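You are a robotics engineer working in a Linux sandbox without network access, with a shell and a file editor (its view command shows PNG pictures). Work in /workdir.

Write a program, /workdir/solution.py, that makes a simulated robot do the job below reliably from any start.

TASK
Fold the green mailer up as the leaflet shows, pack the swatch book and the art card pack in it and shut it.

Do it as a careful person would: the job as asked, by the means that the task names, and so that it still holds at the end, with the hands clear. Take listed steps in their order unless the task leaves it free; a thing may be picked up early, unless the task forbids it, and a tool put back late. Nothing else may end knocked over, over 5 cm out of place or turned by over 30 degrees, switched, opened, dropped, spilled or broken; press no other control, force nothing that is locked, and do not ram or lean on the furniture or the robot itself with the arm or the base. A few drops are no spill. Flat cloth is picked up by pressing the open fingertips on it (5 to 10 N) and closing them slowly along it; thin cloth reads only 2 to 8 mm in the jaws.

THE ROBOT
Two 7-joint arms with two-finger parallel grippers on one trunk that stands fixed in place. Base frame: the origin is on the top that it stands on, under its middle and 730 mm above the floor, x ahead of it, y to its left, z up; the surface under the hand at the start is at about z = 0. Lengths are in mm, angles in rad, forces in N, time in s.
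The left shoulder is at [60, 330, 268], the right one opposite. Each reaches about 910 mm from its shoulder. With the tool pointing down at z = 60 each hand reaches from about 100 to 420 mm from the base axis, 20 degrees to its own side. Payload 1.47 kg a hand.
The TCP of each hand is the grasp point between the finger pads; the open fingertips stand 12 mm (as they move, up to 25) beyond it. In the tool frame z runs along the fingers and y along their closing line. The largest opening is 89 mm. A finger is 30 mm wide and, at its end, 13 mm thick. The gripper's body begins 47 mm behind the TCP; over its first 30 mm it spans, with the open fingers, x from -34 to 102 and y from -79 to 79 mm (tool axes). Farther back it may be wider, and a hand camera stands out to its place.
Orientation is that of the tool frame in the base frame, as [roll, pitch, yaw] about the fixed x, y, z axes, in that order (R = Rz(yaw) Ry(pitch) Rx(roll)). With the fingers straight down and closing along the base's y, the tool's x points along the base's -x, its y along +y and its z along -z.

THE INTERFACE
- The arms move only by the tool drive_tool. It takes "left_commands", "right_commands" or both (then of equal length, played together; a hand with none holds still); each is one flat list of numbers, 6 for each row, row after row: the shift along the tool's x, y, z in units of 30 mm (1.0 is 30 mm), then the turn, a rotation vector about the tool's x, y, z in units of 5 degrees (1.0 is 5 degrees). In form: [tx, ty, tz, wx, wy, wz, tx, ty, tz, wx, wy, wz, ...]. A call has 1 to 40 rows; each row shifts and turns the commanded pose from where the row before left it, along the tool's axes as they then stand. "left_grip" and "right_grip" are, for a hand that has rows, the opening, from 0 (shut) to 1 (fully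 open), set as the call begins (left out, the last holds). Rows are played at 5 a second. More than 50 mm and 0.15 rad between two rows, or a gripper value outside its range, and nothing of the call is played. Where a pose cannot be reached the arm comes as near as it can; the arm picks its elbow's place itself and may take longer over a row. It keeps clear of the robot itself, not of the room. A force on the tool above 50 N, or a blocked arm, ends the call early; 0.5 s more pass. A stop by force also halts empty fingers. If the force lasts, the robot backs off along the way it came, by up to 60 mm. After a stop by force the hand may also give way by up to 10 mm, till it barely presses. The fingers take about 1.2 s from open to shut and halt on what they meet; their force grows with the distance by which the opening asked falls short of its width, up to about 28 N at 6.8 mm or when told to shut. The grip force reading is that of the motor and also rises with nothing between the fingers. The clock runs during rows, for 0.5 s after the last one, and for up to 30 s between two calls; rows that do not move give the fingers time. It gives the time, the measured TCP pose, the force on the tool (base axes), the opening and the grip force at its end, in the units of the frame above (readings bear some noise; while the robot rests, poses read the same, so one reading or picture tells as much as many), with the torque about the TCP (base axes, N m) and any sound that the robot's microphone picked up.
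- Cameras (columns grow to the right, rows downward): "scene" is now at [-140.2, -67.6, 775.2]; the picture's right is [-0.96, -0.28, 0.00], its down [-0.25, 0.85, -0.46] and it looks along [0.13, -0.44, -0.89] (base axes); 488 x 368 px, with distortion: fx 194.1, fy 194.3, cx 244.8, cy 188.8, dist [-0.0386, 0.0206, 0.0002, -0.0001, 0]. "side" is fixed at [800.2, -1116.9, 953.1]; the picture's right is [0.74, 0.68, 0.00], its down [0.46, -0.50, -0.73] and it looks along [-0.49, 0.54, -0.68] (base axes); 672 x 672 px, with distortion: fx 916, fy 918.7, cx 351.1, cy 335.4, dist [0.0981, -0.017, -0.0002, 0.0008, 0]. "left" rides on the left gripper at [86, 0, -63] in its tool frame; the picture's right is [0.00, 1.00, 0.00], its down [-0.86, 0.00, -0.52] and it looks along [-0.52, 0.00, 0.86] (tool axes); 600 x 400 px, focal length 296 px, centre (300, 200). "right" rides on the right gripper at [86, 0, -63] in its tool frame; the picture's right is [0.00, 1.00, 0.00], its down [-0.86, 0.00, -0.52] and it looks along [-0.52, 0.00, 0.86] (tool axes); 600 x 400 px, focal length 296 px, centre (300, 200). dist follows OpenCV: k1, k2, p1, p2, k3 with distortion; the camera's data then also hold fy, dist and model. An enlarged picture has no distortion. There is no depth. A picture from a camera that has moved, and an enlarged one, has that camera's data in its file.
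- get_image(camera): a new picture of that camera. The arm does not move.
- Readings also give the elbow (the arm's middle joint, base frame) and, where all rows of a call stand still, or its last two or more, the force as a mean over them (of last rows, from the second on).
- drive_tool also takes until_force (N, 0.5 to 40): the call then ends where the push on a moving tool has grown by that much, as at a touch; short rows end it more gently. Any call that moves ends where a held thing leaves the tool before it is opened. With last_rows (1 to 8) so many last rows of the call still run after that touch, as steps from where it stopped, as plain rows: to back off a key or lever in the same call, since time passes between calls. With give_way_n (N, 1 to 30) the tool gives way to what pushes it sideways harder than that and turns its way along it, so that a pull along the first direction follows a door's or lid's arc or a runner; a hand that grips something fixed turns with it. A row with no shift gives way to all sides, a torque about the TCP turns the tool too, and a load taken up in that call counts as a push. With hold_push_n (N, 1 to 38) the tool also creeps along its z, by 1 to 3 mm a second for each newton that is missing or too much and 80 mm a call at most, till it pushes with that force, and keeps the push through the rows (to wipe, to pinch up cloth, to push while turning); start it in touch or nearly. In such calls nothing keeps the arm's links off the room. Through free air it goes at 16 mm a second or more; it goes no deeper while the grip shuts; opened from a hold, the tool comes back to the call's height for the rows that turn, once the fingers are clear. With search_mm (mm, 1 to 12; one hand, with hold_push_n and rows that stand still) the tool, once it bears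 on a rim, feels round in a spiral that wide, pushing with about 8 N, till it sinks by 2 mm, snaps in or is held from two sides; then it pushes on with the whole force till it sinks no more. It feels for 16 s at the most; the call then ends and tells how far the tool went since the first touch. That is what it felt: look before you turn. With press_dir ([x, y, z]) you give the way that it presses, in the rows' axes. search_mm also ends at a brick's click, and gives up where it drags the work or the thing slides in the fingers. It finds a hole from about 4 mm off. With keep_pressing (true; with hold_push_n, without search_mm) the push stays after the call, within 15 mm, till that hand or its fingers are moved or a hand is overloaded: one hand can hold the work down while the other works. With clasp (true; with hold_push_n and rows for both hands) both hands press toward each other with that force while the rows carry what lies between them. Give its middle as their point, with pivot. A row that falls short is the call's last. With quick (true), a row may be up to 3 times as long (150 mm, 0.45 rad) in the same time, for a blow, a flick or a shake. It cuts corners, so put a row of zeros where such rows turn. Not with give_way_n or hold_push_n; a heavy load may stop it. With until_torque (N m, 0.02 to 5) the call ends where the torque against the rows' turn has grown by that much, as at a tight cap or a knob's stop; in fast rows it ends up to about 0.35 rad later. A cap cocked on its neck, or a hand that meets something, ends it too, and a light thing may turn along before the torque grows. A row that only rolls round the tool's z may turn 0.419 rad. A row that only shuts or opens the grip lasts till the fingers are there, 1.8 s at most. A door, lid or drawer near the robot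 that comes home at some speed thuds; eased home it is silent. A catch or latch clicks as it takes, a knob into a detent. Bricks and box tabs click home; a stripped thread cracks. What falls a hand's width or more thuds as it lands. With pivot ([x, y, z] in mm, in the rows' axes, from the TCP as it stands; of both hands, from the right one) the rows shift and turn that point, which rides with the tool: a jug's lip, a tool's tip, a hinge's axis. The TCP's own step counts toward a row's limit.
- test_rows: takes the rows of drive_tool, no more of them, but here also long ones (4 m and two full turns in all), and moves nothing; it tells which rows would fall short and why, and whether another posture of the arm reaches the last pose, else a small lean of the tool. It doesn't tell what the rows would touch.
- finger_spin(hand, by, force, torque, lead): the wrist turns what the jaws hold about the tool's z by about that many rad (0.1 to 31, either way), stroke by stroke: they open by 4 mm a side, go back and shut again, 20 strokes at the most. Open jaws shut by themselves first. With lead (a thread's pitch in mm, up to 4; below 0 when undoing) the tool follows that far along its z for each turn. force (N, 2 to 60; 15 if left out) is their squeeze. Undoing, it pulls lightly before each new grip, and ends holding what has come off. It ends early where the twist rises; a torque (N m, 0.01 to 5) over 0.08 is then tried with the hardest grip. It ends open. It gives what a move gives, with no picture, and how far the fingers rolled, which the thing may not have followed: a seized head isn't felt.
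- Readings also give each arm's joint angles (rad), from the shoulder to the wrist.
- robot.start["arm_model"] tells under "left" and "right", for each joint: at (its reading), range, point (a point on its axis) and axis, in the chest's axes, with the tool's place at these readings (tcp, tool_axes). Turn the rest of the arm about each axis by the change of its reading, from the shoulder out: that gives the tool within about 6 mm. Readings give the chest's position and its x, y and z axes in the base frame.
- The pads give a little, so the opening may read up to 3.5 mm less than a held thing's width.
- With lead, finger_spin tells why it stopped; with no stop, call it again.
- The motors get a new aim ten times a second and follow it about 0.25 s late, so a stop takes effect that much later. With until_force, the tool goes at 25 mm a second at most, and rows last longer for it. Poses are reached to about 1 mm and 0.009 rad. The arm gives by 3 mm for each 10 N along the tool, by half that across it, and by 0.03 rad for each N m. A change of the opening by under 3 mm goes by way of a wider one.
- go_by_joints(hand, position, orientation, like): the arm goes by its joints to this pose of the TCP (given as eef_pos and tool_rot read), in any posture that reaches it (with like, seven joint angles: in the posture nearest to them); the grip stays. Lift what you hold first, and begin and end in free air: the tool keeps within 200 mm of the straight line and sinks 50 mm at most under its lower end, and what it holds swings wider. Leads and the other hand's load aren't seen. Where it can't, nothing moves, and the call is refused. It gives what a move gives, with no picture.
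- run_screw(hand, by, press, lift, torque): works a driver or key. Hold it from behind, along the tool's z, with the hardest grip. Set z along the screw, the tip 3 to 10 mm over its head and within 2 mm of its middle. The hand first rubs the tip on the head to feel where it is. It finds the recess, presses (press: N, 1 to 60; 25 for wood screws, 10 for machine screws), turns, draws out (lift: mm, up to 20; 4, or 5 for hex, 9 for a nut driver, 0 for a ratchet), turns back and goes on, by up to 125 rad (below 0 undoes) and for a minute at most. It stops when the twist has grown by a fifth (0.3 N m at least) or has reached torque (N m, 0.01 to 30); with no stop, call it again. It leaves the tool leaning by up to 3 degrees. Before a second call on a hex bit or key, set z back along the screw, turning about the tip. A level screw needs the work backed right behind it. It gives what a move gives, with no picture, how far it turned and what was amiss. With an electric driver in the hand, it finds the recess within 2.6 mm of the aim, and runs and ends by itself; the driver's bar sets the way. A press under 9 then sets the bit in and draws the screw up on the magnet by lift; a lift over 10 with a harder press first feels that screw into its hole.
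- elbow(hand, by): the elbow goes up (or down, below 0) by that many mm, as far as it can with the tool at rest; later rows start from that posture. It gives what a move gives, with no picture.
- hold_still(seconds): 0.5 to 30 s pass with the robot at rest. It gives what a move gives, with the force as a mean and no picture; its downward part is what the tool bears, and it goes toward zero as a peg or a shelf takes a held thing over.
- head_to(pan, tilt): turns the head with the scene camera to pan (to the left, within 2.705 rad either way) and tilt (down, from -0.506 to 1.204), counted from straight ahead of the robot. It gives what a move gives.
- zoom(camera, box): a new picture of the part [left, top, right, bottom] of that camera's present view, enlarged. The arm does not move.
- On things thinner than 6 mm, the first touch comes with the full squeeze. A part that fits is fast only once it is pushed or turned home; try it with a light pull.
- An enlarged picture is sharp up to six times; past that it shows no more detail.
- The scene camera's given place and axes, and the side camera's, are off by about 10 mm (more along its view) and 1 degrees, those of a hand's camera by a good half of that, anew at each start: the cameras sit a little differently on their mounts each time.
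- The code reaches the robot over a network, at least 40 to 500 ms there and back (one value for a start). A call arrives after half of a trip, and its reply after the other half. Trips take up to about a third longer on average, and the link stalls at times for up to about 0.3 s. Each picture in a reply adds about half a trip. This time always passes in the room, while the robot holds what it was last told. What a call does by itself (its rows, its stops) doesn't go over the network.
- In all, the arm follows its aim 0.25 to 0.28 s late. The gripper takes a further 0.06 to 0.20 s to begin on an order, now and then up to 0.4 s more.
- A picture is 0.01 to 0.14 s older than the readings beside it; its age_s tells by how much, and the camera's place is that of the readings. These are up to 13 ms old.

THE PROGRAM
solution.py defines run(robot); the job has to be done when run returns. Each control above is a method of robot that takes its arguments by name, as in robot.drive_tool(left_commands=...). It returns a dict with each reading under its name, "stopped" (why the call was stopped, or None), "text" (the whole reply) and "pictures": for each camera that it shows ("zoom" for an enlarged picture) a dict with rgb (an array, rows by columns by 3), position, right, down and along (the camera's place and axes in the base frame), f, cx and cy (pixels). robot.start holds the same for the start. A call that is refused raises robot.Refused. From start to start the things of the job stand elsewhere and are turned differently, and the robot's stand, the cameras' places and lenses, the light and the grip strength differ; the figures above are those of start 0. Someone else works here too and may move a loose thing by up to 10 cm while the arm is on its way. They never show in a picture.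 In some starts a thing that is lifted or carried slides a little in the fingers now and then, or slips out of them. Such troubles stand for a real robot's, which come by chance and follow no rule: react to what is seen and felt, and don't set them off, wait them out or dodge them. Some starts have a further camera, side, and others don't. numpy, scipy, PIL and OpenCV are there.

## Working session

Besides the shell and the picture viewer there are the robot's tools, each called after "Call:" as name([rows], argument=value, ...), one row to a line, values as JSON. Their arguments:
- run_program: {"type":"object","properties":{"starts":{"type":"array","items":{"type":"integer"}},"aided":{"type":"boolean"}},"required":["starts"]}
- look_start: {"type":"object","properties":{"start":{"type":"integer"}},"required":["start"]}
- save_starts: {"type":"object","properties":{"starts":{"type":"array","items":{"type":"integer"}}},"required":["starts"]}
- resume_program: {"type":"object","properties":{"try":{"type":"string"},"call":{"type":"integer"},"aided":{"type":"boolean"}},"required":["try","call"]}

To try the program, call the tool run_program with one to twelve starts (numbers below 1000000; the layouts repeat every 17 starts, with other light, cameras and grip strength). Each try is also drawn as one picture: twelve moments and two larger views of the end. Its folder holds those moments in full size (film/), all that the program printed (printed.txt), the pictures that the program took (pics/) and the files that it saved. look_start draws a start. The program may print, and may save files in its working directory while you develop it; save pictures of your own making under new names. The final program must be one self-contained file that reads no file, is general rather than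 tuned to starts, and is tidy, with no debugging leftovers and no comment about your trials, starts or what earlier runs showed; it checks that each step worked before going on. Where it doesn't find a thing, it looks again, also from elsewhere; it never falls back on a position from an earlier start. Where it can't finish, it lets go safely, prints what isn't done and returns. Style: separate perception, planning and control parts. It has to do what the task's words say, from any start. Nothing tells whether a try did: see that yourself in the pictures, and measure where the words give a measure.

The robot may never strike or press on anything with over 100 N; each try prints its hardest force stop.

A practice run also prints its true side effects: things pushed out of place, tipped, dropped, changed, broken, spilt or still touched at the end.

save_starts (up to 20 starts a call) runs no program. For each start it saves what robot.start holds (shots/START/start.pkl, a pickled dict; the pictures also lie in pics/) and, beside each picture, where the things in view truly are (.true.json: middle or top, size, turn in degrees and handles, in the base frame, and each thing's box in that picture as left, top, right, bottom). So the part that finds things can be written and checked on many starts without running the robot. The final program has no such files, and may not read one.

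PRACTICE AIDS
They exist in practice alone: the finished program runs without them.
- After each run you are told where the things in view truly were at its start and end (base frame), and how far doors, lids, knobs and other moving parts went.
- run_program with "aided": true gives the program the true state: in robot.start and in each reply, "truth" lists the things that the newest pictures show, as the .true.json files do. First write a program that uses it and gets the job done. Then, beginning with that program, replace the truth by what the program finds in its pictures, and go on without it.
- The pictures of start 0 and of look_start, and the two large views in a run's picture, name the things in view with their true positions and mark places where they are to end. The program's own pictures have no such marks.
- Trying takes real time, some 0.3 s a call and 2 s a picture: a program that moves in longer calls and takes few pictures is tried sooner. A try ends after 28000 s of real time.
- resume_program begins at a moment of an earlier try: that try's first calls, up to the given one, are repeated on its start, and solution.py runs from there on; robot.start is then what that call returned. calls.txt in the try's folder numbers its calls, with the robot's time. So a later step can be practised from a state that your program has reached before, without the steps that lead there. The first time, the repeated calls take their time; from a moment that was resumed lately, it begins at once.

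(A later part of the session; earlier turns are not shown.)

```bash
cd /workdir; cat lib4.py | head -150; for r in 045 049 050; do echo == $r; cat runs/${r}_start6/printed.txt | cut -c1-220 | head -70; done
```

```text
def dense(way,step=25,ang=0.1):
    out=[way[0]]
    for A,B in zip(way,way[1:]):
        w=Rot.from_matrix(A[:3,:3].T@B[:3,:3]).as_rotvec(); d=B[:3,3]-A[:3,3]
        n=max(1,int(np.ceil(max(np.linalg.norm(d)/step,np.linalg.norm(w)/ang))))
        out+=[T(A[:3,:3]@rotv(w*i/n),A[:3,3]+d*i/n) for i in range(1,n+1)]
    return out
def jac(h,q):
    Xx,ax,pt=fk(h,q); return Xx,np.vstack([np.cross(ax,Xx[:3,3]-pt).T/1000,ax.T]),pt
def qstep(h,q,P,n=2):
    for it in range(n):
        Xx,J,pt=jac(h,q); e=np.r_[(P[:3,3]-Xx[:3,3])/1000,Rot.from_matrix(P[:3,:3]@Xx[:3,:3].T).as_rotvec()]
        q=q+J.T@np.linalg.solve(J@J.T+1e-7*np.eye(6),e)
    return q,pt
def sim(h,q,way):
    Q=[];E=[]
    for P in dense(way,35,0.15):
        q,pt=qstep(h,q,P); Q.append(q);E.append(pt[3])
    return np.array(Q),np.array(E)
def family(h,P,n=10,d=0.2):
    q0,e=seed(h,P); out=[q0]
    for sg in(1,-1):
        q=q0; prev=None
        for i in range(n):
            nv=np.linalg.svd(jac(h,q)[1])[2][-1]; nv=nv*sg*np.sign(nv[0]) if prev is None else nv*np.sign(nv@prev); prev=nv
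            q,pt=qstep(h,q+nv*d,P,4)
            if (q<LO).any() or (q>HI).any(): break
            out=out+[q] if sg>0 else [q]+out
    return out
def pscore(h,Q,E):
    sg=1 if h=='left' else -1; ey=E[:,1]*sg
    return min((410-ey.max())/100,(E[:,0].min()+90)/100,(ey.min()-130)/100,np.minimum(Q-LO,HI-Q).min()*3,(E[:,2].min()-380)/100,Q[:,5].min()*2)-0.02*abs(Q[0,2])
def posture(h,way):
    best=max(((pscore(h,*sim(h,q,way)),q) for q in family(h,way[0])[::2]),key=lambda t:t[0])
    return best
def entry(h,P,z=130,via=None):
    s=np.array([60,330. if h=='left' else -330,0]); p=np.r_[P[:2,3] if via is None else via,0]; d=p-s; r=np.linalg.norm(d)
    p=s+d*max(1,320/r); p[2]=max(z,P[2,3]); return [T(upright(P[:3,:3]),p),T(P[:3,:3],np.r_[P[:2,3],p[2]]),P]
def enter(b,h,way,z=130,via=None):
    pre=entry(h,way[0],z,via); sc,q=posture(h,pre+way); print('posture',h,'%.2f'%sc,q)
    r=b.jump(h,pre[0],like=q.tolist()); go(b,h,pre[1:])
def shift(b,h,S0,S1,th,G):
    go(b,h,held(S1,th,G),step=15)
def ears4(b,s,S,hb=104,hf=80,top=146,bk=82):
    A,B=arms(s); G=wgrip(s); w=lambda P:S@mirror(P,s)
    go(b,A,held(S,hb,G),step=15); way=[w(P) for P in bear3(bk,top)]; ex=S[:3,0]*s; ang(b)
    fw=[w(ear_pose(-1,hf,a,tilt(0,-90,8))) for a in np.linspace(-15,top,12)]
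    p1=[sh(way[0],ex*35+Z*70),sh(way[0],ex*20+Z*15)]+way; p2=way[::-1][:5]+[sh(way[8],ex*45+Z*50)]
    p3=[sh(fw[0],Z*70+ex*10)]+fw; p4=fw[::-1][:5]+[sh(fw[7],ex*25+Z*70)]
    enter(b,B,p1+p2+p3+p4); go(b,B,p1[1:3],grip=0)
    go(b,B,way[:6],step=12); b.say(B,'bear'); ang(b)
    go(b,B,way[6:],step=12); b.say(B,'bear'); ang(b)
    go(b,B,p2,step=20); ang(b)
    go(b,A,held(S,hf,G),step=15)
    go(b,B,p3[:2]); go(b,B,fw[:-3],step=12); b.say(B,'fear'); ang(b); go(b,B,fw[-3:],step=8); b.say(B,'fear'); ang(b)
    go(b,B,p4,step=20); ang(b)
def ramp(a,out=0):
    R=rotv(X*np.radians(np.interp(a,[20,70],[0,12])))@tilt(-90,0,np.interp(a,[15,45],[28,0]))
    return place(R,np.array([88.3+out,-4,1.5])+127*D(X,a),[0,13,24.4-26])
def roller(x,z,o,ln=12,y=-4): return place(tilt(-90,-90,ln),[x+o/2,y,z],[0,0,tip(o)])
def side4(b,s,S,hw=88):
    A,B=arms(s); G=wgrip(s); w=lambda P:S@mirror(P,s); at=lambda *a:w(roller(*a))
    go(b,A,held(S,hw,G),step=15)
    up=[w(ramp(a)) for a in np.linspace(22,90,8)]
    enter(b,B,[sh(w(ramp(15,45)),Z*70),w(ramp(15,45))]+up+[at(72,104,60),at(44,67,60),at(77,20,16,35,26)],z=150); go(b,B,w(ramp(15,45)),grip=0)
    piv=np.array([-133.*s,0,0]); R=rotv(-Y*s*np.radians(7)); go(b,A,held(S@T(R,piv-R@piv),hw,G)); ang(b)
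    go(b,B,w(ramp(16,0)),step=12); go(b,A,held(S,hw,G)); ang(b)
    go(b,B,up,step=12); b.say(B,'up'); ang(b)
    go(b,B,[at(115,104,0)]); go(b,B,[at(104,104,60)],grip=60/89,still=3); ang(b)
    go(b,B,[at(72,104,60),at(53,89,60),at(44,67,60)],step=10); b.say(B); ang(b)
    for x,z,o in((46,44,56),(56,28,42),(68,20,27)):
        go(b,B,at(x,z,o),grip=o/89,step=6,still=3); b.say(B,(x,z)); ang(b)
    lock(b,s,S)
def lock(b,s,S):
    A,B=arms(s); at=lambda x,z,o: S@mirror(roller(x,z,o,35,26),s)
    go(b,B,at(66,32,30),step=6,grip=30/89)
    go(b,B,at(77,26,16),grip=16/89,step=6,still=3); b.say(B); ang(b)
    for z in(21,18,15,12,9,6):
        go(b,B,at(77,z,16),step=2); b.say(B,z)
        if b.F(B)[2]>23: break
    ang(b); P=at(79,z,12); go(b,B,P,grip=11/89,step=2,still=3); b.say(B); ang(b)
    go(b,B,P,grip=0,step=2,still=3); b.say(B); ang(b)
    P=at(70,z+3,30); go(b,B,P,grip=30/89,still=3); ang(b); go(b,B,sh(P,-P[:3,2]*90)); ang2(b)
def bear5(back=84,top=172):
    f=lambda a,v:np.interp(a,[0,90,170],v)
    return [ear_pose(1,back,a,tilt(0,f(a,[-8,-65,-75]),f(a,[34,32,36])),f(a,[46,34,30]),f(a,[20,24,24])) for a in np.linspace(-42,top,15)]
def fear5(wall=86,top=172):
    f=lambda a,v:np.interp(a,[0,90,170],v)
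    return [ear_pose(-1,wall,a,tilt(0,f(a,[-90,-60,-20]),f(a,[8,10,10])),f(a,[33,33,28])) for a in np.linspace(-15,top,13)]
def wgrip(s): return wall_grip(-48*s,24,7)
def ears5(b,s,S,hb=104,hf=80,top=172,bk=84):
    A,B=arms(s); G=wgrip(s); w=lambda P:S@mirror(P,s)
    go(b,A,held(S,hb,G),step=15); way=[w(P) for P in bear5(bk,top)]; ex=S[:3,0]*s; ang(b)
    fw=[w(P) for P in fear5(hf,top)]
    p1=[sh(way[0],ex*35+Z*70),sh(way[0],ex*20+Z*15)]+way; p2=way[::-1][:8]+[sh(way[7],ex*45+Z*50)]
    p3=[sh(fw[0],Z*70+ex*10)]+fw; p4=fw[::-1][:7]+[sh(fw[6],ex*25+Z*70)]
    enter(b,B,p1+p2+p3+p4); go(b,B,p1[1:3],grip=0)
    go(b,B,way[:-3],step=12); b.say(B,'bear'); ang(b)
    for P in way[-3:]: go(b,B,P,step=8); b.say(B,'bear'); ang(b)
    go(b,B,p2,step=20); ang(b)
    go(b,A,held(S,hf,G),step=15)
    go(b,B,p3[:2]); go(b,B,fw[:-3],step=12); b.say(B,'fear'); ang(b)
    for P in fw[-3:]: go(b,B,P,step=8); b.say(B,'fear'); ang(b)
    go(b,B,p4,step=20); ang(b)
def bear5(back=84,top=172):
    f=lambda a,v:np.interp(a,[0,80,130],v)
    return [ear_pose(1,back,a,tilt(f(a,[0,-35,-52]),f(a,[-8,-45,-57]),f(a,[34,33,34])),f(a,[46,35,31]),f(a,[20,30,36])) for a in np.linspace(-42,top,15)]
def side5(b,s,S,hw=88,far=133):
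    A,B=arms(s); G=wgrip(s); w=lambda P:S@mirror(P,s); at=lambda *a:w(roller(*a))
    go(b,A,held(S,hw,G),step=15)
    up=[w(ramp(a)) for a in np.linspace(22,90,8)]
    enter(b,B,[sh(w(ramp(15,45)),Z*70),w(ramp(15,45))]+up+[at(72,104,60),at(44,67,60),at(77,20,16)],z=150); go(b,B,w(ramp(15,45)),grip=0)
    piv=np.array([-far*s,0,0]); R=rotv(-Y*s*43/(far+217)); go(b,A,held(S@T(R,piv-R@piv),hw,G))
    go(b,B,w(ramp(16,0)),step=12); go(b,A,held(S,hw,G)); ang(b)
    go(b,B,up,step=12); b.say(B,'up'); ang(b)
    go(b,B,[at(115,104,0)]); go(b,B,[at(104,104,60)],grip=60/89,still=3)
    go(b,B,[at(72,104,60),at(53,89,60),at(44,67,60)],step=10); b.say(B); ang(b)
    for x,z,o in((46,44,56),(56,28,42),(68,20,27)):
        go(b,B,at(x,z,o),grip=o/89,step=6,still=3); b.say(B,(x,z)); ang(b)
    lock5(b,s,S)
def lock5(b,s,S):
    A,B=arms(s); at=lambda *a:S@mirror(roller(*a),s)
    for x,z,o,g in((75,18,17,14),(79,18,11,7),(80,18,10,0),(78,18,13,13)):
        go(b,B,at(x,z,o),grip=g/89,step=6,still=4); b.say(B,(x,z)); ang(b)
    P=at(70,20,30); go(b,B,P,grip=30/89,still=3); ang(b); go(b,B,sh(P,-P[:3,2]*70)); ang(b)
    P=S@mirror(place(tilt(-90,-90,10),[84,0,66],[0,0,24.4]),s)
    go(b,B,sh(P,Z*12),grip=0,still=4); touch(b,B,-Z*20,3); b.say(B); ang(b)
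    for i in range(4):
        r=go(b,B,sh(b.cmd[B],-Z*4),step=2); b.say(B)
        if b.F(B)[2]>26: break
    go(b,B,sh(P,Z*60)); ang2(b)
def pscore(h,Q,E):
    sg=1 if h=='left' else -1; ey=E[:,1]*sg
    return min((np.hypot(np.maximum(E[:,0]+70,0),np.maximum(480-ey,0)).min()-130)/100,(440-ey.max())/100,(E[:,0].min()+110)/100,(ey.min()-130)/100,np.minimum(Q-LO,HI-Q).min()*3,(E[:,2].min()-380)/100,Q[:,5].min()*2)-0.02*abs(Q[0,2])
== 045
 l [247.2  56.1  46.8] F [-0.6 -3.3  3.9] w 16.7 ey 113 
    front=88 back=80 bear+=90 fear+=90 outer+=90 top+=60 inner+=113 ?tuck,bear-,wing-,inner- M=[223.0, -24.0, 2.0] 65.0 tilt 0
21 l [247.8  56.8  42.1] F [-2.9 -3.6  6. ] w 16.7 ey 109 
    front=88 back=80 bear+=90 fear+=90 outer+=90 top+=58 inner+=116 ?tuck,bear-,wing-,inner- M=[223.0, -25.0, 2.0] 64.0 tilt 0
18 l [247.9  56.7  41.1] F [-5.9 -1.4 14.2] w 16.5 ey 109 
    front=88 back=80 bear+=90 fear+=90 outer+=90 top+=60 inner+=115 ?tuck,bear-,wing-,inner- M=[223.0, -25.0, 2.0] 64.0 tilt 0
15 l [248.7  56.3  40.1] F [-6.2  0.2 19.5] w 16.5 ey 112 
    front=88 back=81 bear+=90 fear+=90 outer+=90 top+=63 inner+=112 ?tuck,bear-,wing-,inner- M=[223.0, -25.0, 2.0] 64.0 tilt 0
12 l [249.1  55.8  38.9] F [-7.2  1.7 25.5] w 16.5 ey 112 
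    front=88 back=81 bear+=90 fear+=89 outer+=90 top+=71 inner+=104 ?tuck,bear-,wing-,inner- M=[223.0, -25.0, 2.0] 64.0 tilt 0
 l [249.2  54.9  38.8] F [-6.8 -0.5 21.5] w 14.0 ey 112 
    front=88 back=82 bear+=90 fear+=90 outer+=90 top+=70 inner+=105 ?tuck,bear-,wing-,inner- M=[223.0, -25.0, 2.0] 64.0 tilt 0
 l [250.   56.3  38.7] F [-4.6  0.2 22.4] w 9.8 ey 113 
    front=88 back=82 bear+=90 fear+=90 outer+=90 top+=70 inner+=110 ?tuck,bear-,wing-,inner- M=[224.0, -25.0, 2.0] 65.0 tilt 0
    front=88 back=82 bear+=90 fear+=90 outer+=90 top+=76 inner+=103 ?tuck,bear-,wing-,inner- M=[223.0, -25.0, 2.0] 64.0 tilt 0
    front=88 back=82 bear+=90 fear+=90 outer+=90 top+=75 inner+=104 bear-=-13 ?lid,tuck,wing-,inner- M=[222.0, -26.0, 2.0] 65.0 tilt 0
== 049
 l [263.2  45.4  91.9] F [-0.3  0.   0. ] w 0.1 ey 182 stopped in row 3 (left hand): touch
    front=88 back=82 bear+=90 fear+=90 outer+=90 top+=75 inner+=104 ?tuck,bear-,wing-,inner- M=[222.0, -26.0, 2.0] 65.0 tilt 0
 l [263.6  45.8  91.6] F [-0.9  0.1  3.7] w 0.1 ey 182 
    front=88 back=82 bear+=90 fear+=90 outer+=90 top+=74 inner+=105 ?tuck,bear-,wing-,inner- M=[222.0, -26.0, 2.0] 65.0 tilt 0
 l [263.7  46.1  91.3] F [-4.2  0.9  7.6] w 0.1 ey 185 
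    front=88 back=82 bear+=90 fear+=90 outer+=90 top+=76 inner+=104 ?tuck,bear-,wing-,inner- M=[222.0, -26.0, 2.0] 65.0 tilt 0
 l [263.6  45.9  90.8] F [-3.9  1.5 12. ] w 0.1 ey 186 
    front=88 back=83 bear+=89 fear+=90 outer+=90 top+=79 inner+=100 ?tuck,bear-,wing-,inner- M=[222.0, -26.0, 2.0] 65.0 tilt 0
SOUND heard: click, click
 l [263.6  45.6  90.8] F [-5.5  4.  16.2] w 0.1 ey 186 
    front=88 back=83 bear+=90 fear+=90 outer+=90 top+=80 inner+=99 ?tuck,bear-,wing-,inner- M=[222.0, -26.0, 2.0] 65.0 tilt 0
 l [263.6  45.3  90.6] F [-7.2  3.8 22.2] w 0.1 ey 186 
    front=88 back=83 bear+=90 fear+=90 outer+=90 top+=81 inner+=98 ?tuck,bear-,wing-,inner- M=[222.0, -26.0, 2.0] 65.0 tilt 0
 l [263.5  45.   90.1] F [-7.1  4.7 26.7] w 0.1 ey 186 
    front=88 back=83 bear+=91 fear+=90 outer+=90 top+=84 inner+=96 ?tuck,bear-,wing-,inner- M=[222.0, -26.0, 2.0] 65.0 tilt 0
 l [263.6  44.8  89.7] F [-9.6  5.4 32. ] w 0.1 ey 186 
    front=88 back=83 bear+=90 fear+=90 outer+=90 top+=87 inner+=93 ?tuck,bear-,wing-,inner- M=[222.0, -26.0, 2.0] 65.0 tilt 0
    front=88 bear+=89 fear+=89 outer+=90 top+=88 inner+=92 ?back,bear-,wing-,inner- M=[222.0, -26.0, 2.0] 65.0 tilt 0
== 050
    bear+=89 fear+=89 outer+=90 top+=88 inner+=92 bear-=-13 ?front,back,lid,tuck M=[222.0, 25.0, 2.0] 91.0 tilt 0
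posture left 0.59 [ 0.3 -0.4  0.5  2.7  0.2  0.8  2.2]
grip l [278.6  75.5  48.3] F [-0.4  0.1  0.4] w 2.6 ey 300 
    front=88 back=84 bear+=89 fear+=89 outer+=90 top+=88 inner+=92 ?tuck,bear-,top-,inner- M=[221.0, 26.0, 4.0] 128.0 tilt 1
posture right 0.52 [ 0.3 -0.4  0.5  2.7  0.3  0.8  1.5]
bear r [265.7 -51.8  60.4] F [ 0.5  0.  -0.2] w 0.0 ey -259 
    front=85 back=83 bear+=89 fear+=89 outer+=90 top+=88 inner+=92 bear-=120 ?lid,tuck,wing+,inner- M=[221.0, 27.0, 3.0] 128.0 tilt 1
bear r [258.5 -46.2  60.5] F [ 0.9 -0.1  0.5] w 0.0 ey -258 
    front=85 back=83 bear+=89 fear+=89 outer+=90 top+=88 inner+=92 bear-=133 ?lid,tuck,wing+,inner- M=[220.0, 27.0, 2.0] 128.0 tilt 1
bear r [251.3 -43.6  59.8] F [0.7 0.5 0.2] w 0.0 ey -259 
    front=85 back=83 bear+=89 fear+=89 outer+=90 top+=88 inner+=92 bear-=144 ?lid,tuck,wing+,inner- M=[220.0, 27.0, 2.0] 128.0 tilt 1
bear r [242.4 -41.4  60.7] F [ 0.6 -0.3  0.2] w 0.0 ey -259 
    front=85 back=83 bear+=89 fear+=89 outer+=90 top+=88 inner+=92 bear-=161 ?tuck,wing+,top-,inner- M=[220.0, 27.0, 3.0] 128.0 tilt 1
    front=85 back=83 bear+=89 fear+=89 outer+=90 top+=88 inner+=92 bear-=85 ?lid,tuck,wing+,fear- M=[221.0, 26.0, 2.0] 128.0 tilt 1
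fear r [294.2 -30.2  51.9] F [ 0.4 -0.8 -0.7] w 0.0 ey -274 
    front=85 bear+=89 fear+=89 outer+=90 top+=88 inner+=92 bear-=85 fear-=121 ?back,lid,tuck,wing+ M=[221.0, 26.0, 4.0] 128.0 tilt 1
fear r [291.2 -24.9  52.1] F [ 3.8 -5.8  0. ] w 0.0 ey -272 
    front=85 bear+=89 fear+=89 outer+=90 top+=88 inner+=92 bear-=85 fear-=127 ?back,lid,tuck,wing+ M=[221.0, 29.0, 3.0] 128.0 tilt 1
fear r [288.2 -12.1  53.3] F [ 1.3 -2.6  4.5] w 0.0 ey -271 
    front=85 back=84 bear+=89 fear+=89 outer+=90 top+=88 inner+=92 bear-=85 fear-=149 ?lid,tuck,wing+,inner- M=[222.0, 28.0, 3.0] 129.0 tilt 1
fear r [289.9  -2.2  51.5] F [ 0.3 -0.8 -0.1] w 0.0 ey -269 
    front=85 back=84 bear+=89 fear+=89 outer+=90 top+=88 inner+=92 bear-=85 fear-=166 ?lid,tuck,wing+,inner- M=[222.0, 26.0, 4.0] 128.0 tilt 1
    front=85 back=84 bear+=89 fear+=89 outer+=90 top+=88 inner+=92 bear-=85 fear-=88 ?lid,tuck,wing+,inner- M=[222.0, 26.0, 4.0] 128.0 tilt 1
posture right 0.61 [-0.1 -0.5  0.5  2.7  0.3  0.9 -0.2]
    front=86 back=84 bear+=89 fear+=89 outer+=90 top+=88 inner+=92 bear-=85 fear-=88 outer-=10 top-=6 inner-=5 ?lid,tuck,wing+,wing- M=[222.0, 25.0, 3.0] 112.0 tilt 1
up r [262.7 -68.2 126. ] F [ 0.  -1.  -0.4] w 0.0 ey -301 
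    front=86 bear+=89 fear+=89 outer+=90 top+=88 inner+=92 bear-=88 fear-=89 outer-=85 top-=7 inner-=6 ?back,lid,tuck,wing+ M=[222.0, 25.0, 3.0] 112.0 tilt 1
 r [256.8 -40.5  88.5] F [0.9 0.2 1.9] w 59.9 ey -289 
    front=86 bear+=89 fear+=89 outer+=90 top+=87 inner+=92 bear-=90 fear-=90 outer-=90 top-=80 inner-=11 ?back,lid,tuck,wing+ M=[222.0, 25.0, 3.0] 112.0 tilt 1
(46, 44) r [257.5 -39.2  66.4] F [-0.5  0.5  2.6] w 55.8 ey -286 
    front=86 bear+=89 fear+=89 outer+=90 top+=87 inner+=92 bear-=90 fear-=90 outer-=90 top-=90 inner-=32 ?back,lid,tuck,wing+ M=[222.0, 25.0, 3.0] 112.0 tilt 1
(56, 28) r [259.4 -42.5  52.5] F [0.6 0.8 1.7] w 42.0 ey -282 
    front=86 bear+=89 fear+=89 outer+=90 top+=87 inner+=92 bear-=90 fear-=90 outer-=90 top-=91 inner-=55 ?back,lid,tuck,wing+ M=[222.0, 25.0, 3.0] 112.0 tilt 1
(68, 20) r [260.5 -45.8  45.5] F [-1.4  2.9  3.2] w 27.3 ey -283 
    front=86 back=84 bear+=89 fear+=89 outer+=90 top+=87 inner+=92 bear-=89 fear-=90 outer-=90 top-=92 inner-=71 ?lid,tuck,wing+,wing- M=[222.0, 25.0, 3.0] 112.0 tilt 1
(75, 18) r [261.8 -47.3  44.5] F [-2.2  1.8  8.2] w 16.0 ey -283 
    front=87 bear+=89 fear+=89 outer+=90 top+=87 inner+=92 bear-=89 fear-=89 outer-=89 top-=74 inner-=98 ?back,lid,tuck,wing+ M=[222.0, 25.0, 2.0] 112.0 tilt 0
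(79, 18) r [262.4 -49.7  44.1] F [1.2 1.1 6.3] w 9.0 ey -282 
    front=87 bear+=89 fear+=89 outer+=90 top+=87 inner+=92 bear-=90 fear-=90 outer-=90 top-=71 inner-=109 ?back,lid,tuck,wing+ M=[221.0, 26.0, 2.0] 112.0 tilt 1
(80, 18) r [262.7 -49.9  44. ] F [-0.6  1.2  6.1] w 9.0 ey -282 
    front=87 bear+=89 fear+=89 outer+=90 top+=87 inner+=92 bear-=90 fear-=90 outer-=90 top-=71 inner-=109 ?back,lid,tuck,wing+ M=[222.0, 26.0, 2.0] 112.0 tilt 1
(78, 18) r [261.6 -50.6  42.7] F [ 0.1  0.4 -0.9] w 12.4 ey -284 
    front=87 bear+=89 fear+=89 outer+=90 top+=87 inner+=92 bear-=90 fear-=90 outer-=90 top-=74 inner-=106 ?back,lid,tuck,wing+ M=[222.0, 25.0, 3.0] 112.0 tilt 0
    front=87 bear+=89 fear+=89 outer+=90 top+=87 inner+=92 bear-=90 fear-=90 outer-=90 top-=74 inner-=105 ?back,lid,tuck,wing+ M=[222.0, 25.0, 3.0] 112.0 tilt 0
    front=87 bear+=89 fear+=89 outer+=90 top+=87 inner+=92 bear-=90 fear-=90 outer-=90 top-=74 inner-=105 ?back,lid,tuck,wing+ M=[222.0, 25.0, 3.0] 112.0 tilt 0
SOUND heard: click, click
 r [256.8 -52.2  91.8] F [-0.4 -1.3  0.2] w 0.1 ey -294 stopped in row 6 (right hand): touch
    front=87 bear+=89 fear+=89 outer+=90 top+=87 inner+=92 bear-=89 fear-=89 outer-=90 top-=82 inner-=98 ?back,lid,tuck,wing+ M=[222.0, 26.0, 2.0] 112.0 tilt 1
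 r [256.6 -51.1  90.7] F [-5.  -2.   9.9] w 0.1 ey -298 
 r [256.6 -50.6  90.2] F [-6.7 -4.3 18.3] w 0.1 ey -298 
 r [256.6 -50.5  89.8] F [-9.9 -8.7 30.9] w 0.1 ey -294 
    front=87 bear+=89 fear+=89 outer+=90 top+=87 inner+=92 fear-=89 outer-=90 top-=89 inner-=90 ?back,tuck,wing+,bear- M=[222.0, 26.0, 2.0] 112.0 tilt 1
```

```bash
cd /workdir; cat dv/res.py dv/tools.py dv/sub.py mk lg; cat dv/dry.py; grep -n "nudge" -A12 lib3.py | head -60; cat runs/043_start6/printed.txt | cut -c1-170 | head -30
```

```text
"""python3 dv/res.py RUN STEP [extra files] -> builds solution.py that resumes at that step; prints call number"""
import sys,pickle,base64,os,glob
d=glob.glob(f'/workdir/runs/{sys.argv[1]}*')[0]; s=pickle.load(open(d+'/rec.pkl','rb'))['states'][int(sys.argv[2])]
open('/tmp/res.py','w').write(f"RESUME={base64.b64encode(s)!r}\n"+os.environ.get('SET','')+'\n')
os.system('cd /workdir; sh mk dv/aided.py /tmp/res.py '+' '.join(sys.argv[3:])); print(d,'call',pickle.loads(s)[1])
import sys, glob, pickle, json, time
sys.path.insert(0,'/workdir')
from PIL import Image
def build(upto='99'):
    g={}
    import types
    m=types.ModuleType('S'); sys.modules['S']=m
    src=''.join(open(f).read() for f in sorted(glob.glob('/workdir/src/*.py')) if f.split('/')[-1][:2]<=upto)
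    open('/tmp/S.py','w').write(src)
    exec(compile(src,'/tmp/S.py','exec'),m.__dict__)
    import numpy as np; np.set_printoptions(precision=2,suppress=True,linewidth=200)
    m.BARE_ROOM=m.Room(np.array([-900*m.Z]),np.ones(1),np.array([-900*m.Z]),465,0)
    return m
def start(k): return pickle.load(open(f'/workdir/shots/{k}/start.pkl','rb'))
def sheet(ims,cols,w=None,out='/workdir/v/m.png'):
    import numpy as np, cv2
    if w: ims=[cv2.resize(i,(w,int(i.shape[0]*w/i.shape[1])),interpolation=cv2.INTER_AREA if w<i.shape[1] else cv2.INTER_CUBIC) for i in ims]
    ims=[np.dstack([i]*3) if i.ndim==2 else i for i in ims]
    H=max(i.shape[0] for i in ims); W=max(i.shape[1] for i in ims); R=-(-len(ims)//cols)
    S=np.zeros((R*H,cols*W,3),np.uint8)
    for k,i in enumerate(ims): S[k//cols*H:k//cols*H+i.shape[0],k%cols*W:k%cols*W+i.shape[1]]=i
    Image.fromarray(S).save(out)
class Fake:
    def __init__(s,r): s.start=r
def views(S,f):
    out=[]; b=None
    for v in pickle.load(open(f,'rb')):
        b=b or S.Body(Fake(v['reading'])); b.reading=v['reading']; out.append(b.view(v['camera'],v['picture']))
    return out
def draw(S,v,m=None,mask=True):
    import numpy as np, cv2
    im=v.rgb.astype(np.uint8).copy()
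    if mask:
        for M,col in(((v.robot_depth<1e4),(255,0,255)),(v.green>S.GREEN,(255,255,0))):
            cv2.drawContours(im,cv2.findContours(M.astype(np.uint8),cv2.RETR_LIST,cv2.CHAIN_APPROX_NONE)[0],-1,col,1)
    if m is not None:
        for n,F in m.frames().items():
            cv2.polylines(im,[np.round(v.project(S.facing(v,F,S.PANELS[n].outline)[0])*16).astype(np.int32)],True,(255,0,0),1,cv2.LINE_AA,4)
    return im
def truth0(k):
    T={}
    for f in glob.glob(f'/workdir/shots/{k%17}/pics/*.true.json'):
        d=json.load(open(f))
        for t in (d if isinstance(d,list) else d.get('things',d)): T[t['name']]=t
    return T
def surveys(): return sorted(glob.glob('/workdir/runs/06[78]_*/views.pkl'))
def num(f): return int(f.split('_start')[1].split('/')[0])
def terms(S,arm,q,room):
    import numpy as np
    _,tcp,_,P=S.kinematics(arm,q); c,r=S.arm_balls(arm,q); a,s,u=(P[:,3]*[1,arm,1]).T
    return dict(quad=2*(np.hypot(np.maximum(c[...,0]+60,0),np.maximum(465-abs(c[...,1]),0))-r).min(1),ez=u-380,lim=300*np.minimum(q-S.JOINT_LOW,S.JOINT_HIGH-q).min(1)-12,q6=200*q[:,5],
      mast=S.capsule_gap(c,r,S.MAST),col=S.capsule_gap(c[:,-10:],r[-10:],[S.column(-arm)]),stand=2*S.stand_gap(c,r,room),q4=300*(3.06-q[:,3]),own=1.5*((np.linalg.norm(c[:,:2,None]-c[:,None,18:],axis=3)-r[:2,None]-r[18:]).min((1,2))-44),other=2*S.ball_gap(c[:,:-2],r[:-2],room.other_centres,room.other_radii)-26)
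def hterms(S,way,room):
    import numpy as np
    P=np.array(S.subdivided(way,30,0.2)); c,r=S.hand_balls(P[:,:3,:3],P[:,:3,3],room.opening)
    return {k:round(v.min()) for k,v in dict(mast=S.capsule_gap(c,r,S.MAST+[S.column(1),S.column(-1)]),stand=S.stand_gap(c,r,room),floor=(c[...,2]-r).min(1)-25,things=S.ball_gap(c,r,room.things,0),other=S.ball_gap(c,r,room.other_centres,room.other_radii)).items() if v.min()<30}
def explain(S,arm,joints,tool,way,room,height,barred):
    import numpy as np
    print('  from',tool[:3,3].round(),'to',way[0][:3,3].round(),way[0][:3,2].round(1),'x',way[0][:3,0].round(1))
    for e in S.side_ways(arm,way[0],height)[:3]:
        e=e[::-1]; E=S.postures(arm,e[0])
        if not len(E): print('  no posture'); continue
        m=S.way_margin(arm,E,e+way,room)[0]; k=m.argmax(); Q,miss=S.track(arm,E[k:k+1],e+way); t=terms(S,arm,Q[:,0],room)
        print('  own',round(m[k]),{a:(round(v.min()),int(v.argmin())) for a,v in t.items() if v.min()<30},len(Q),'hand',hterms(S,e,room),'swing',round(S.swing_margin(arm,joints,E[k:k+1],room)[0]))
def rec(run):
    import glob
    return pickle.load(open(glob.glob(f'/workdir/runs/{run}/rec.pkl')[0],'rb'))
def rviews(S,R,idx,mounts=None):
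    import cv2
    out=[]; b=None
    for i in idx:
        v=R['V'][i]; b=b or S.Body(Fake(v['reading'])); b.reading=v['reading']
        if mounts is not None: b.mounts=mounts
        out.append(b.view(v['camera'],{**v['picture'],'rgb':cv2.imdecode(v['picture']['rgb'],1)}))
    return out
def sub(f,*pairs):
    f='/workdir/'+f; s=open(f).read()
    for a,b in pairs:
        assert s.count(a)==1,(s.count(a),a)
        s=s.replace(a,b)
    open(f,'w').write(s)
cat src/*.py "$@" > solution.py
for d in $(ls -d runs/$1*); do echo $d; grep "^==" $d/log.txt | cut -c4-${2:-200}; done
"""kinematic dry run: python3 dv/dry.py layouts... ; env SET='NAME=val;..'"""
import sys,os; sys.path.insert(0,'/workdir/dv')
from tools import *
import numpy as np
S=build('59'); exec(os.environ.get('SET',''),S.__dict__)
from scipy.spatial.transform import Rotation as Rot
class Dry:
    class Refused(Exception): pass
    def __init__(s,k):
        s.start={a:b for a,b in start(k).items() if a!='pictures'}; s.r=dict(s.start); s.m={}; s.why={}; s.n=0
    def put(s,arm,q):
        n=S.ARM_NAME[arm]; ax,p,_,pts=S.kinematics(arm,q[None]); s.r[n+'_joint angles']=q.tolist(); s.r[n+'_eef_pos']=p[0].tolist(); s.r[n+'_tool_rot']=Rot.from_matrix(ax[0]).as_euler('xyz').tolist()
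        b=s.p.body; b.reading=s.r; room=S.Room(*b.balls(-arm),np.zeros((1,3))-500,900,b.opening(arm)); T=S.pose(ax[0],p[0])
        C=S.apply(T,np.vstack([S.block_corners(x) for x in S.hand_blocks(room.opening)])); c,r=S.arm_balls(arm,q[None])
        O=S.apply(S.inv(b.tool(-arm)),C)
        for k,v in dict(leaf=min(S.stand_gap(C[None],np.zeros(len(C)),room)[0],S.stand_gap(c,r,room)[0]),arm=S.arm_margin(arm,q[None],room)[0],mast=S.capsule_gap(C[None],0,S.MAST+[S.column(1),S.column(-1)])[0],
            other=min(S.block_distance(O,S.hand_blocks(b.opening(-arm))).min(),S.ball_gap(C[None],0,room.other_centres[:-10],room.other_radii[:-10])[0]),wide=465-max(abs(C[:,1]).max(),(abs(c[0,:,1])+r).max())).items():
            if v<s.m.get(k,999):
                s.m[k]=v; s.why[k]=f"{n[0]}{p[0].round().astype(int).tolist()}".replace(' ','')+(min(terms(S,arm,q[None],room).items(),key=lambda t:t[1][0])[0] +str(q.round(1)).replace('  ',' ') if k=='arm' else '')
    def rep(s,stopped=None,text=''): s.n+=1; return {**s.r,'stopped':stopped,'text':text}
    def drive_tool(s,until_force=None,**kw):
        for arm,n in S.ARM_NAME.items():
            if n+'_commands' not in kw: continue
            if n+'_grip' in kw: s.r[n+'_width']=max(kw[n+'_grip']*89,s.inhand)
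            P=s.p.body.aim[arm].copy(); q=np.array(s.r[n+'_joint angles']); rows=np.reshape(kw[n+'_commands'],(-1,6))
            if until_force: rows=rows[:len(rows)*6//11+1]
            for r in rows:
                P=P@S.pose(Rot.from_rotvec(np.radians(r[3:]*5)).as_matrix(),r[:3]*30); q,left=S.converge(arm,q[None],P,3); q=q[0]
                if np.abs(r).max()>0: s.put(arm,q)
            f=-s.p.mailer.frame[:3,1]*5 if s.p.mailer else np.zeros(3); s.r[n+'_ft_force']=[f[0],f[1],30]
        return s.rep('as was asked' if until_force else None,'heard: click, click')
    inhand=3
    def go_by_joints(s,hand,position,orientation,like):
        arm=1 if hand=='left' else -1; q0=np.array(s.r[hand+'_joint angles'])
        for t in np.linspace(0,1,9)[1:]: s.put(arm,q0+t*(np.array(like)-q0))
        return s.rep()
    def hold_still(s,seconds): return s.rep()
def dry(k,only=None):
    R=Dry(k); p=R.p=S.Packer(R); T=truth0(k); sg=p.sight; out=[]
    def survey():
        f=lambda t:S.flat_pose(*t['centre'][:2],t['yaw'])
        sg.mailer=S.Mailer(f(T['green mailer'])); sg.items={n:f(T[n]) for n in S.ITEMS}
    def look(name,arm): R.inhand=3 if R.r[S.ARM_NAME[arm]+'_width']<70 and R.inhand>3 else 52
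    sg.survey=survey; sg.observe=lambda drift:None; sg.look_at_item=look; sg.look_at_held=lambda n,a,g:g; p.search=lambda *a:None; p.calibrate=lambda:None
    raw=S.plan_transfer.raw if hasattr(S.plan_transfer,'raw') else S.plan_transfer
    def pt(*a,**kw):
        t=raw(*a,**kw)
        if sys._getframe(2).f_code.co_name=='quality': return t
        if t.margin<float(os.environ.get('EX',-999)): print(k,R.step,a[0],round(t.margin)); explain(S,*a); sys.stdout.flush()
        R.m['plan']=min(R.m.get('plan',999),t.margin); return t
    pt.raw=raw; S.plan_transfer=pt
    for name,f in p.steps():
        R.m={}; R.step=name; t=time.time(); err=''
        try: f()
        except S.Trouble as e: err='TROUBLE '+str(e)
        bad=' '.join(f"{a}={b:.0f}{R.why.get(a,'') if WHY else ''}" for a,b in R.m.items() if b<LIM)
        if (bad or err) and not name.startswith('find'): out.append(f"{k:2} {name[:24]:24} {bad} {err}".replace("'",''))
        if err or name.startswith(STOP): break
    return out+[f'{k:2} side {p.side} calls {R.n}']
WHY=os.environ.get('WHY','1')=='1'; LIM=float(os.environ.get('LIM',5)); STOP=os.environ.get('STOP','zz')
if __name__=='__main__':
    from multiprocessing import Pool
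    with Pool(os.cpu_count()) as P:
        for o in P.map(dry,[int(a) for a in sys.argv[1:]] or range(17)): print('\n'.join(o))
58:def nudge(b,s,S):
59-    A,B=arms(s); w=lambda x,y,z:S@mirror(place(tilt(0,0,8),[x,y,z],[0,0,24.4]),s)
60-    go(b,A,held(S,75,wgrip(s)))
61-    go(b,B,[w(165,20,115),w(165,115,115),w(122,115,112)]); go(b,B,w(122,52,112),step=10); ang(b)
62-    go(b,B,[w(122,90,112),w(170,90,115)],step=8); ang(b)
    front=76 back=93 lid=4 bear+=75 fear+=77 wing+=6 bear-=-13 ?outer+,top+,inner+,inner- M=[222.0, -26.0, 3.0] 65.0 tilt 1
    front=75 back=87 lid=2 bear+=75 fear+=77 wing+=2 bear-=-13 ?tuck,outer+,top+,inner+ M=[221.0, -26.0, 2.0] 65.0 tilt 0
    front=87 back=83 fear+=77 bear-=-13 outer-=3 top-=2 ?tuck,bear+,wing+,outer+ M=[221.0, -27.0, 16.0] 65.0 tilt 6
    front=88 back=83 bear+=75 fear+=77 outer+=10 top+=5 inner+=5 bear-=-13 ?lid,tuck,wing+,inner- M=[221.0, -27.0, 2.0] 65.0 tilt 0
up l [268.3  66.3 125.3] F [1.3 1.1 0.9] w 0.1 ey 185 
    front=88 back=78 bear+=85 fear+=88 outer+=73 top+=29 inner+=9 ?tuck,bear-,wing-,inner- M=[221.0, -27.0, 2.0] 65.0 tilt 0
    front=88 back=77 bear+=86 fear+=88 outer+=76 top+=22 inner+=5 bear-=-13 ?lid,tuck,wing-,inner- M=[221.0, -27.0, 2.0] 65.0 tilt 0
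(72, 104) l [273.5  64.2 124.5] F [-0.1  0.   0.3] w 59.5 ey 180 
    front=88 back=77 bear+=90 fear+=90 outer+=90 top+=26 inner+=7 bear-=-13 ?lid,tuck,wing-,inner- M=[221.0, -27.0, 2.0] 65.0 tilt 0
(53, 89) l [265.3  48.1 108.6] F [1.1 0.6 1.9] w 59.5 ey 178 
    front=88 back=78 bear+=92 fear+=90 outer+=90 top+=43 inner+=20 ?tuck,bear-,wing-,inner- M=[221.0, -27.0, 2.0] 65.0 tilt 0
(44, 67) l [261.5  38.8  87.3] F [ 0.9 -0.1  2.6] w 60.5 ey 169 
    front=88 back=78 bear+=95 fear+=90 outer+=90 top+=64 inner+=28 ?tuck,bear-,wing-,inner- M=[221.0, -27.0, 2.0] 65.0 tilt 0
(46, 44) l [261.1  38.4  64.1] F [0.6 0.4 1.5] w 56.2 ey 158 
    front=88 back=78 bear+=93 fear+=89 outer+=89 top+=69 inner+=58 ?tuck,bear-,wing-,inner- M=[221.0, -27.0, 2.0] 65.0 tilt 0
(56, 28) l [263.4  40.9  51.4] F [ 0.3 -1.   2.4] w 42.4 ey 156 
    front=88 back=79 bear+=89 fear+=89 outer+=88 top+=66 inner+=83 ?tuck,bear-,wing-,inner- M=[222.0, -26.0, 2.0] 65.0 tilt 0
(68, 20) l [265.   43.9  45.5] F [ 0.8 -2.2  2.9] w 27.0 ey 152 
    front=88 back=79 bear+=89 fear+=89 outer+=89 top+=62 inner+=102 bear-=-13 ?lid,tuck,wing-,inner- M=[222.0, -26.0, 2.0] 65.0 tilt 0
left tool
(77, 17) l [266.6  47.3  41.9] F [ 0.1 -1.8 -0.5] w 14.9 ey 148 
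    front=88 back=80 bear+=90 fear+=90 outer+=90 top+=56 inner+=120 bear-=-13 ?lid,tuck,wing-,inner- M=[222.0, -25.0, 2.0] 65.0 tilt 0
(80, 17) l [267.2  47.6  41.2] F [ 0.1 -1.3  0. ] w 9.3 ey 149 
    front=88 back=80 bear+=90 fear+=90 outer+=90 top+=58 inner+=121 bear-=-13 ?lid,tuck,wing-,inner- M=[223.0, -25.0, 2.0] 65.0 tilt 0
    front=88 back=80 bear+=78 fear+=85 outer+=50 top+=37 inner+=69 ?tuck,bear-,wing-,inner- M=[222.0, -26.0, 2.0] 65.0 tilt 0
```

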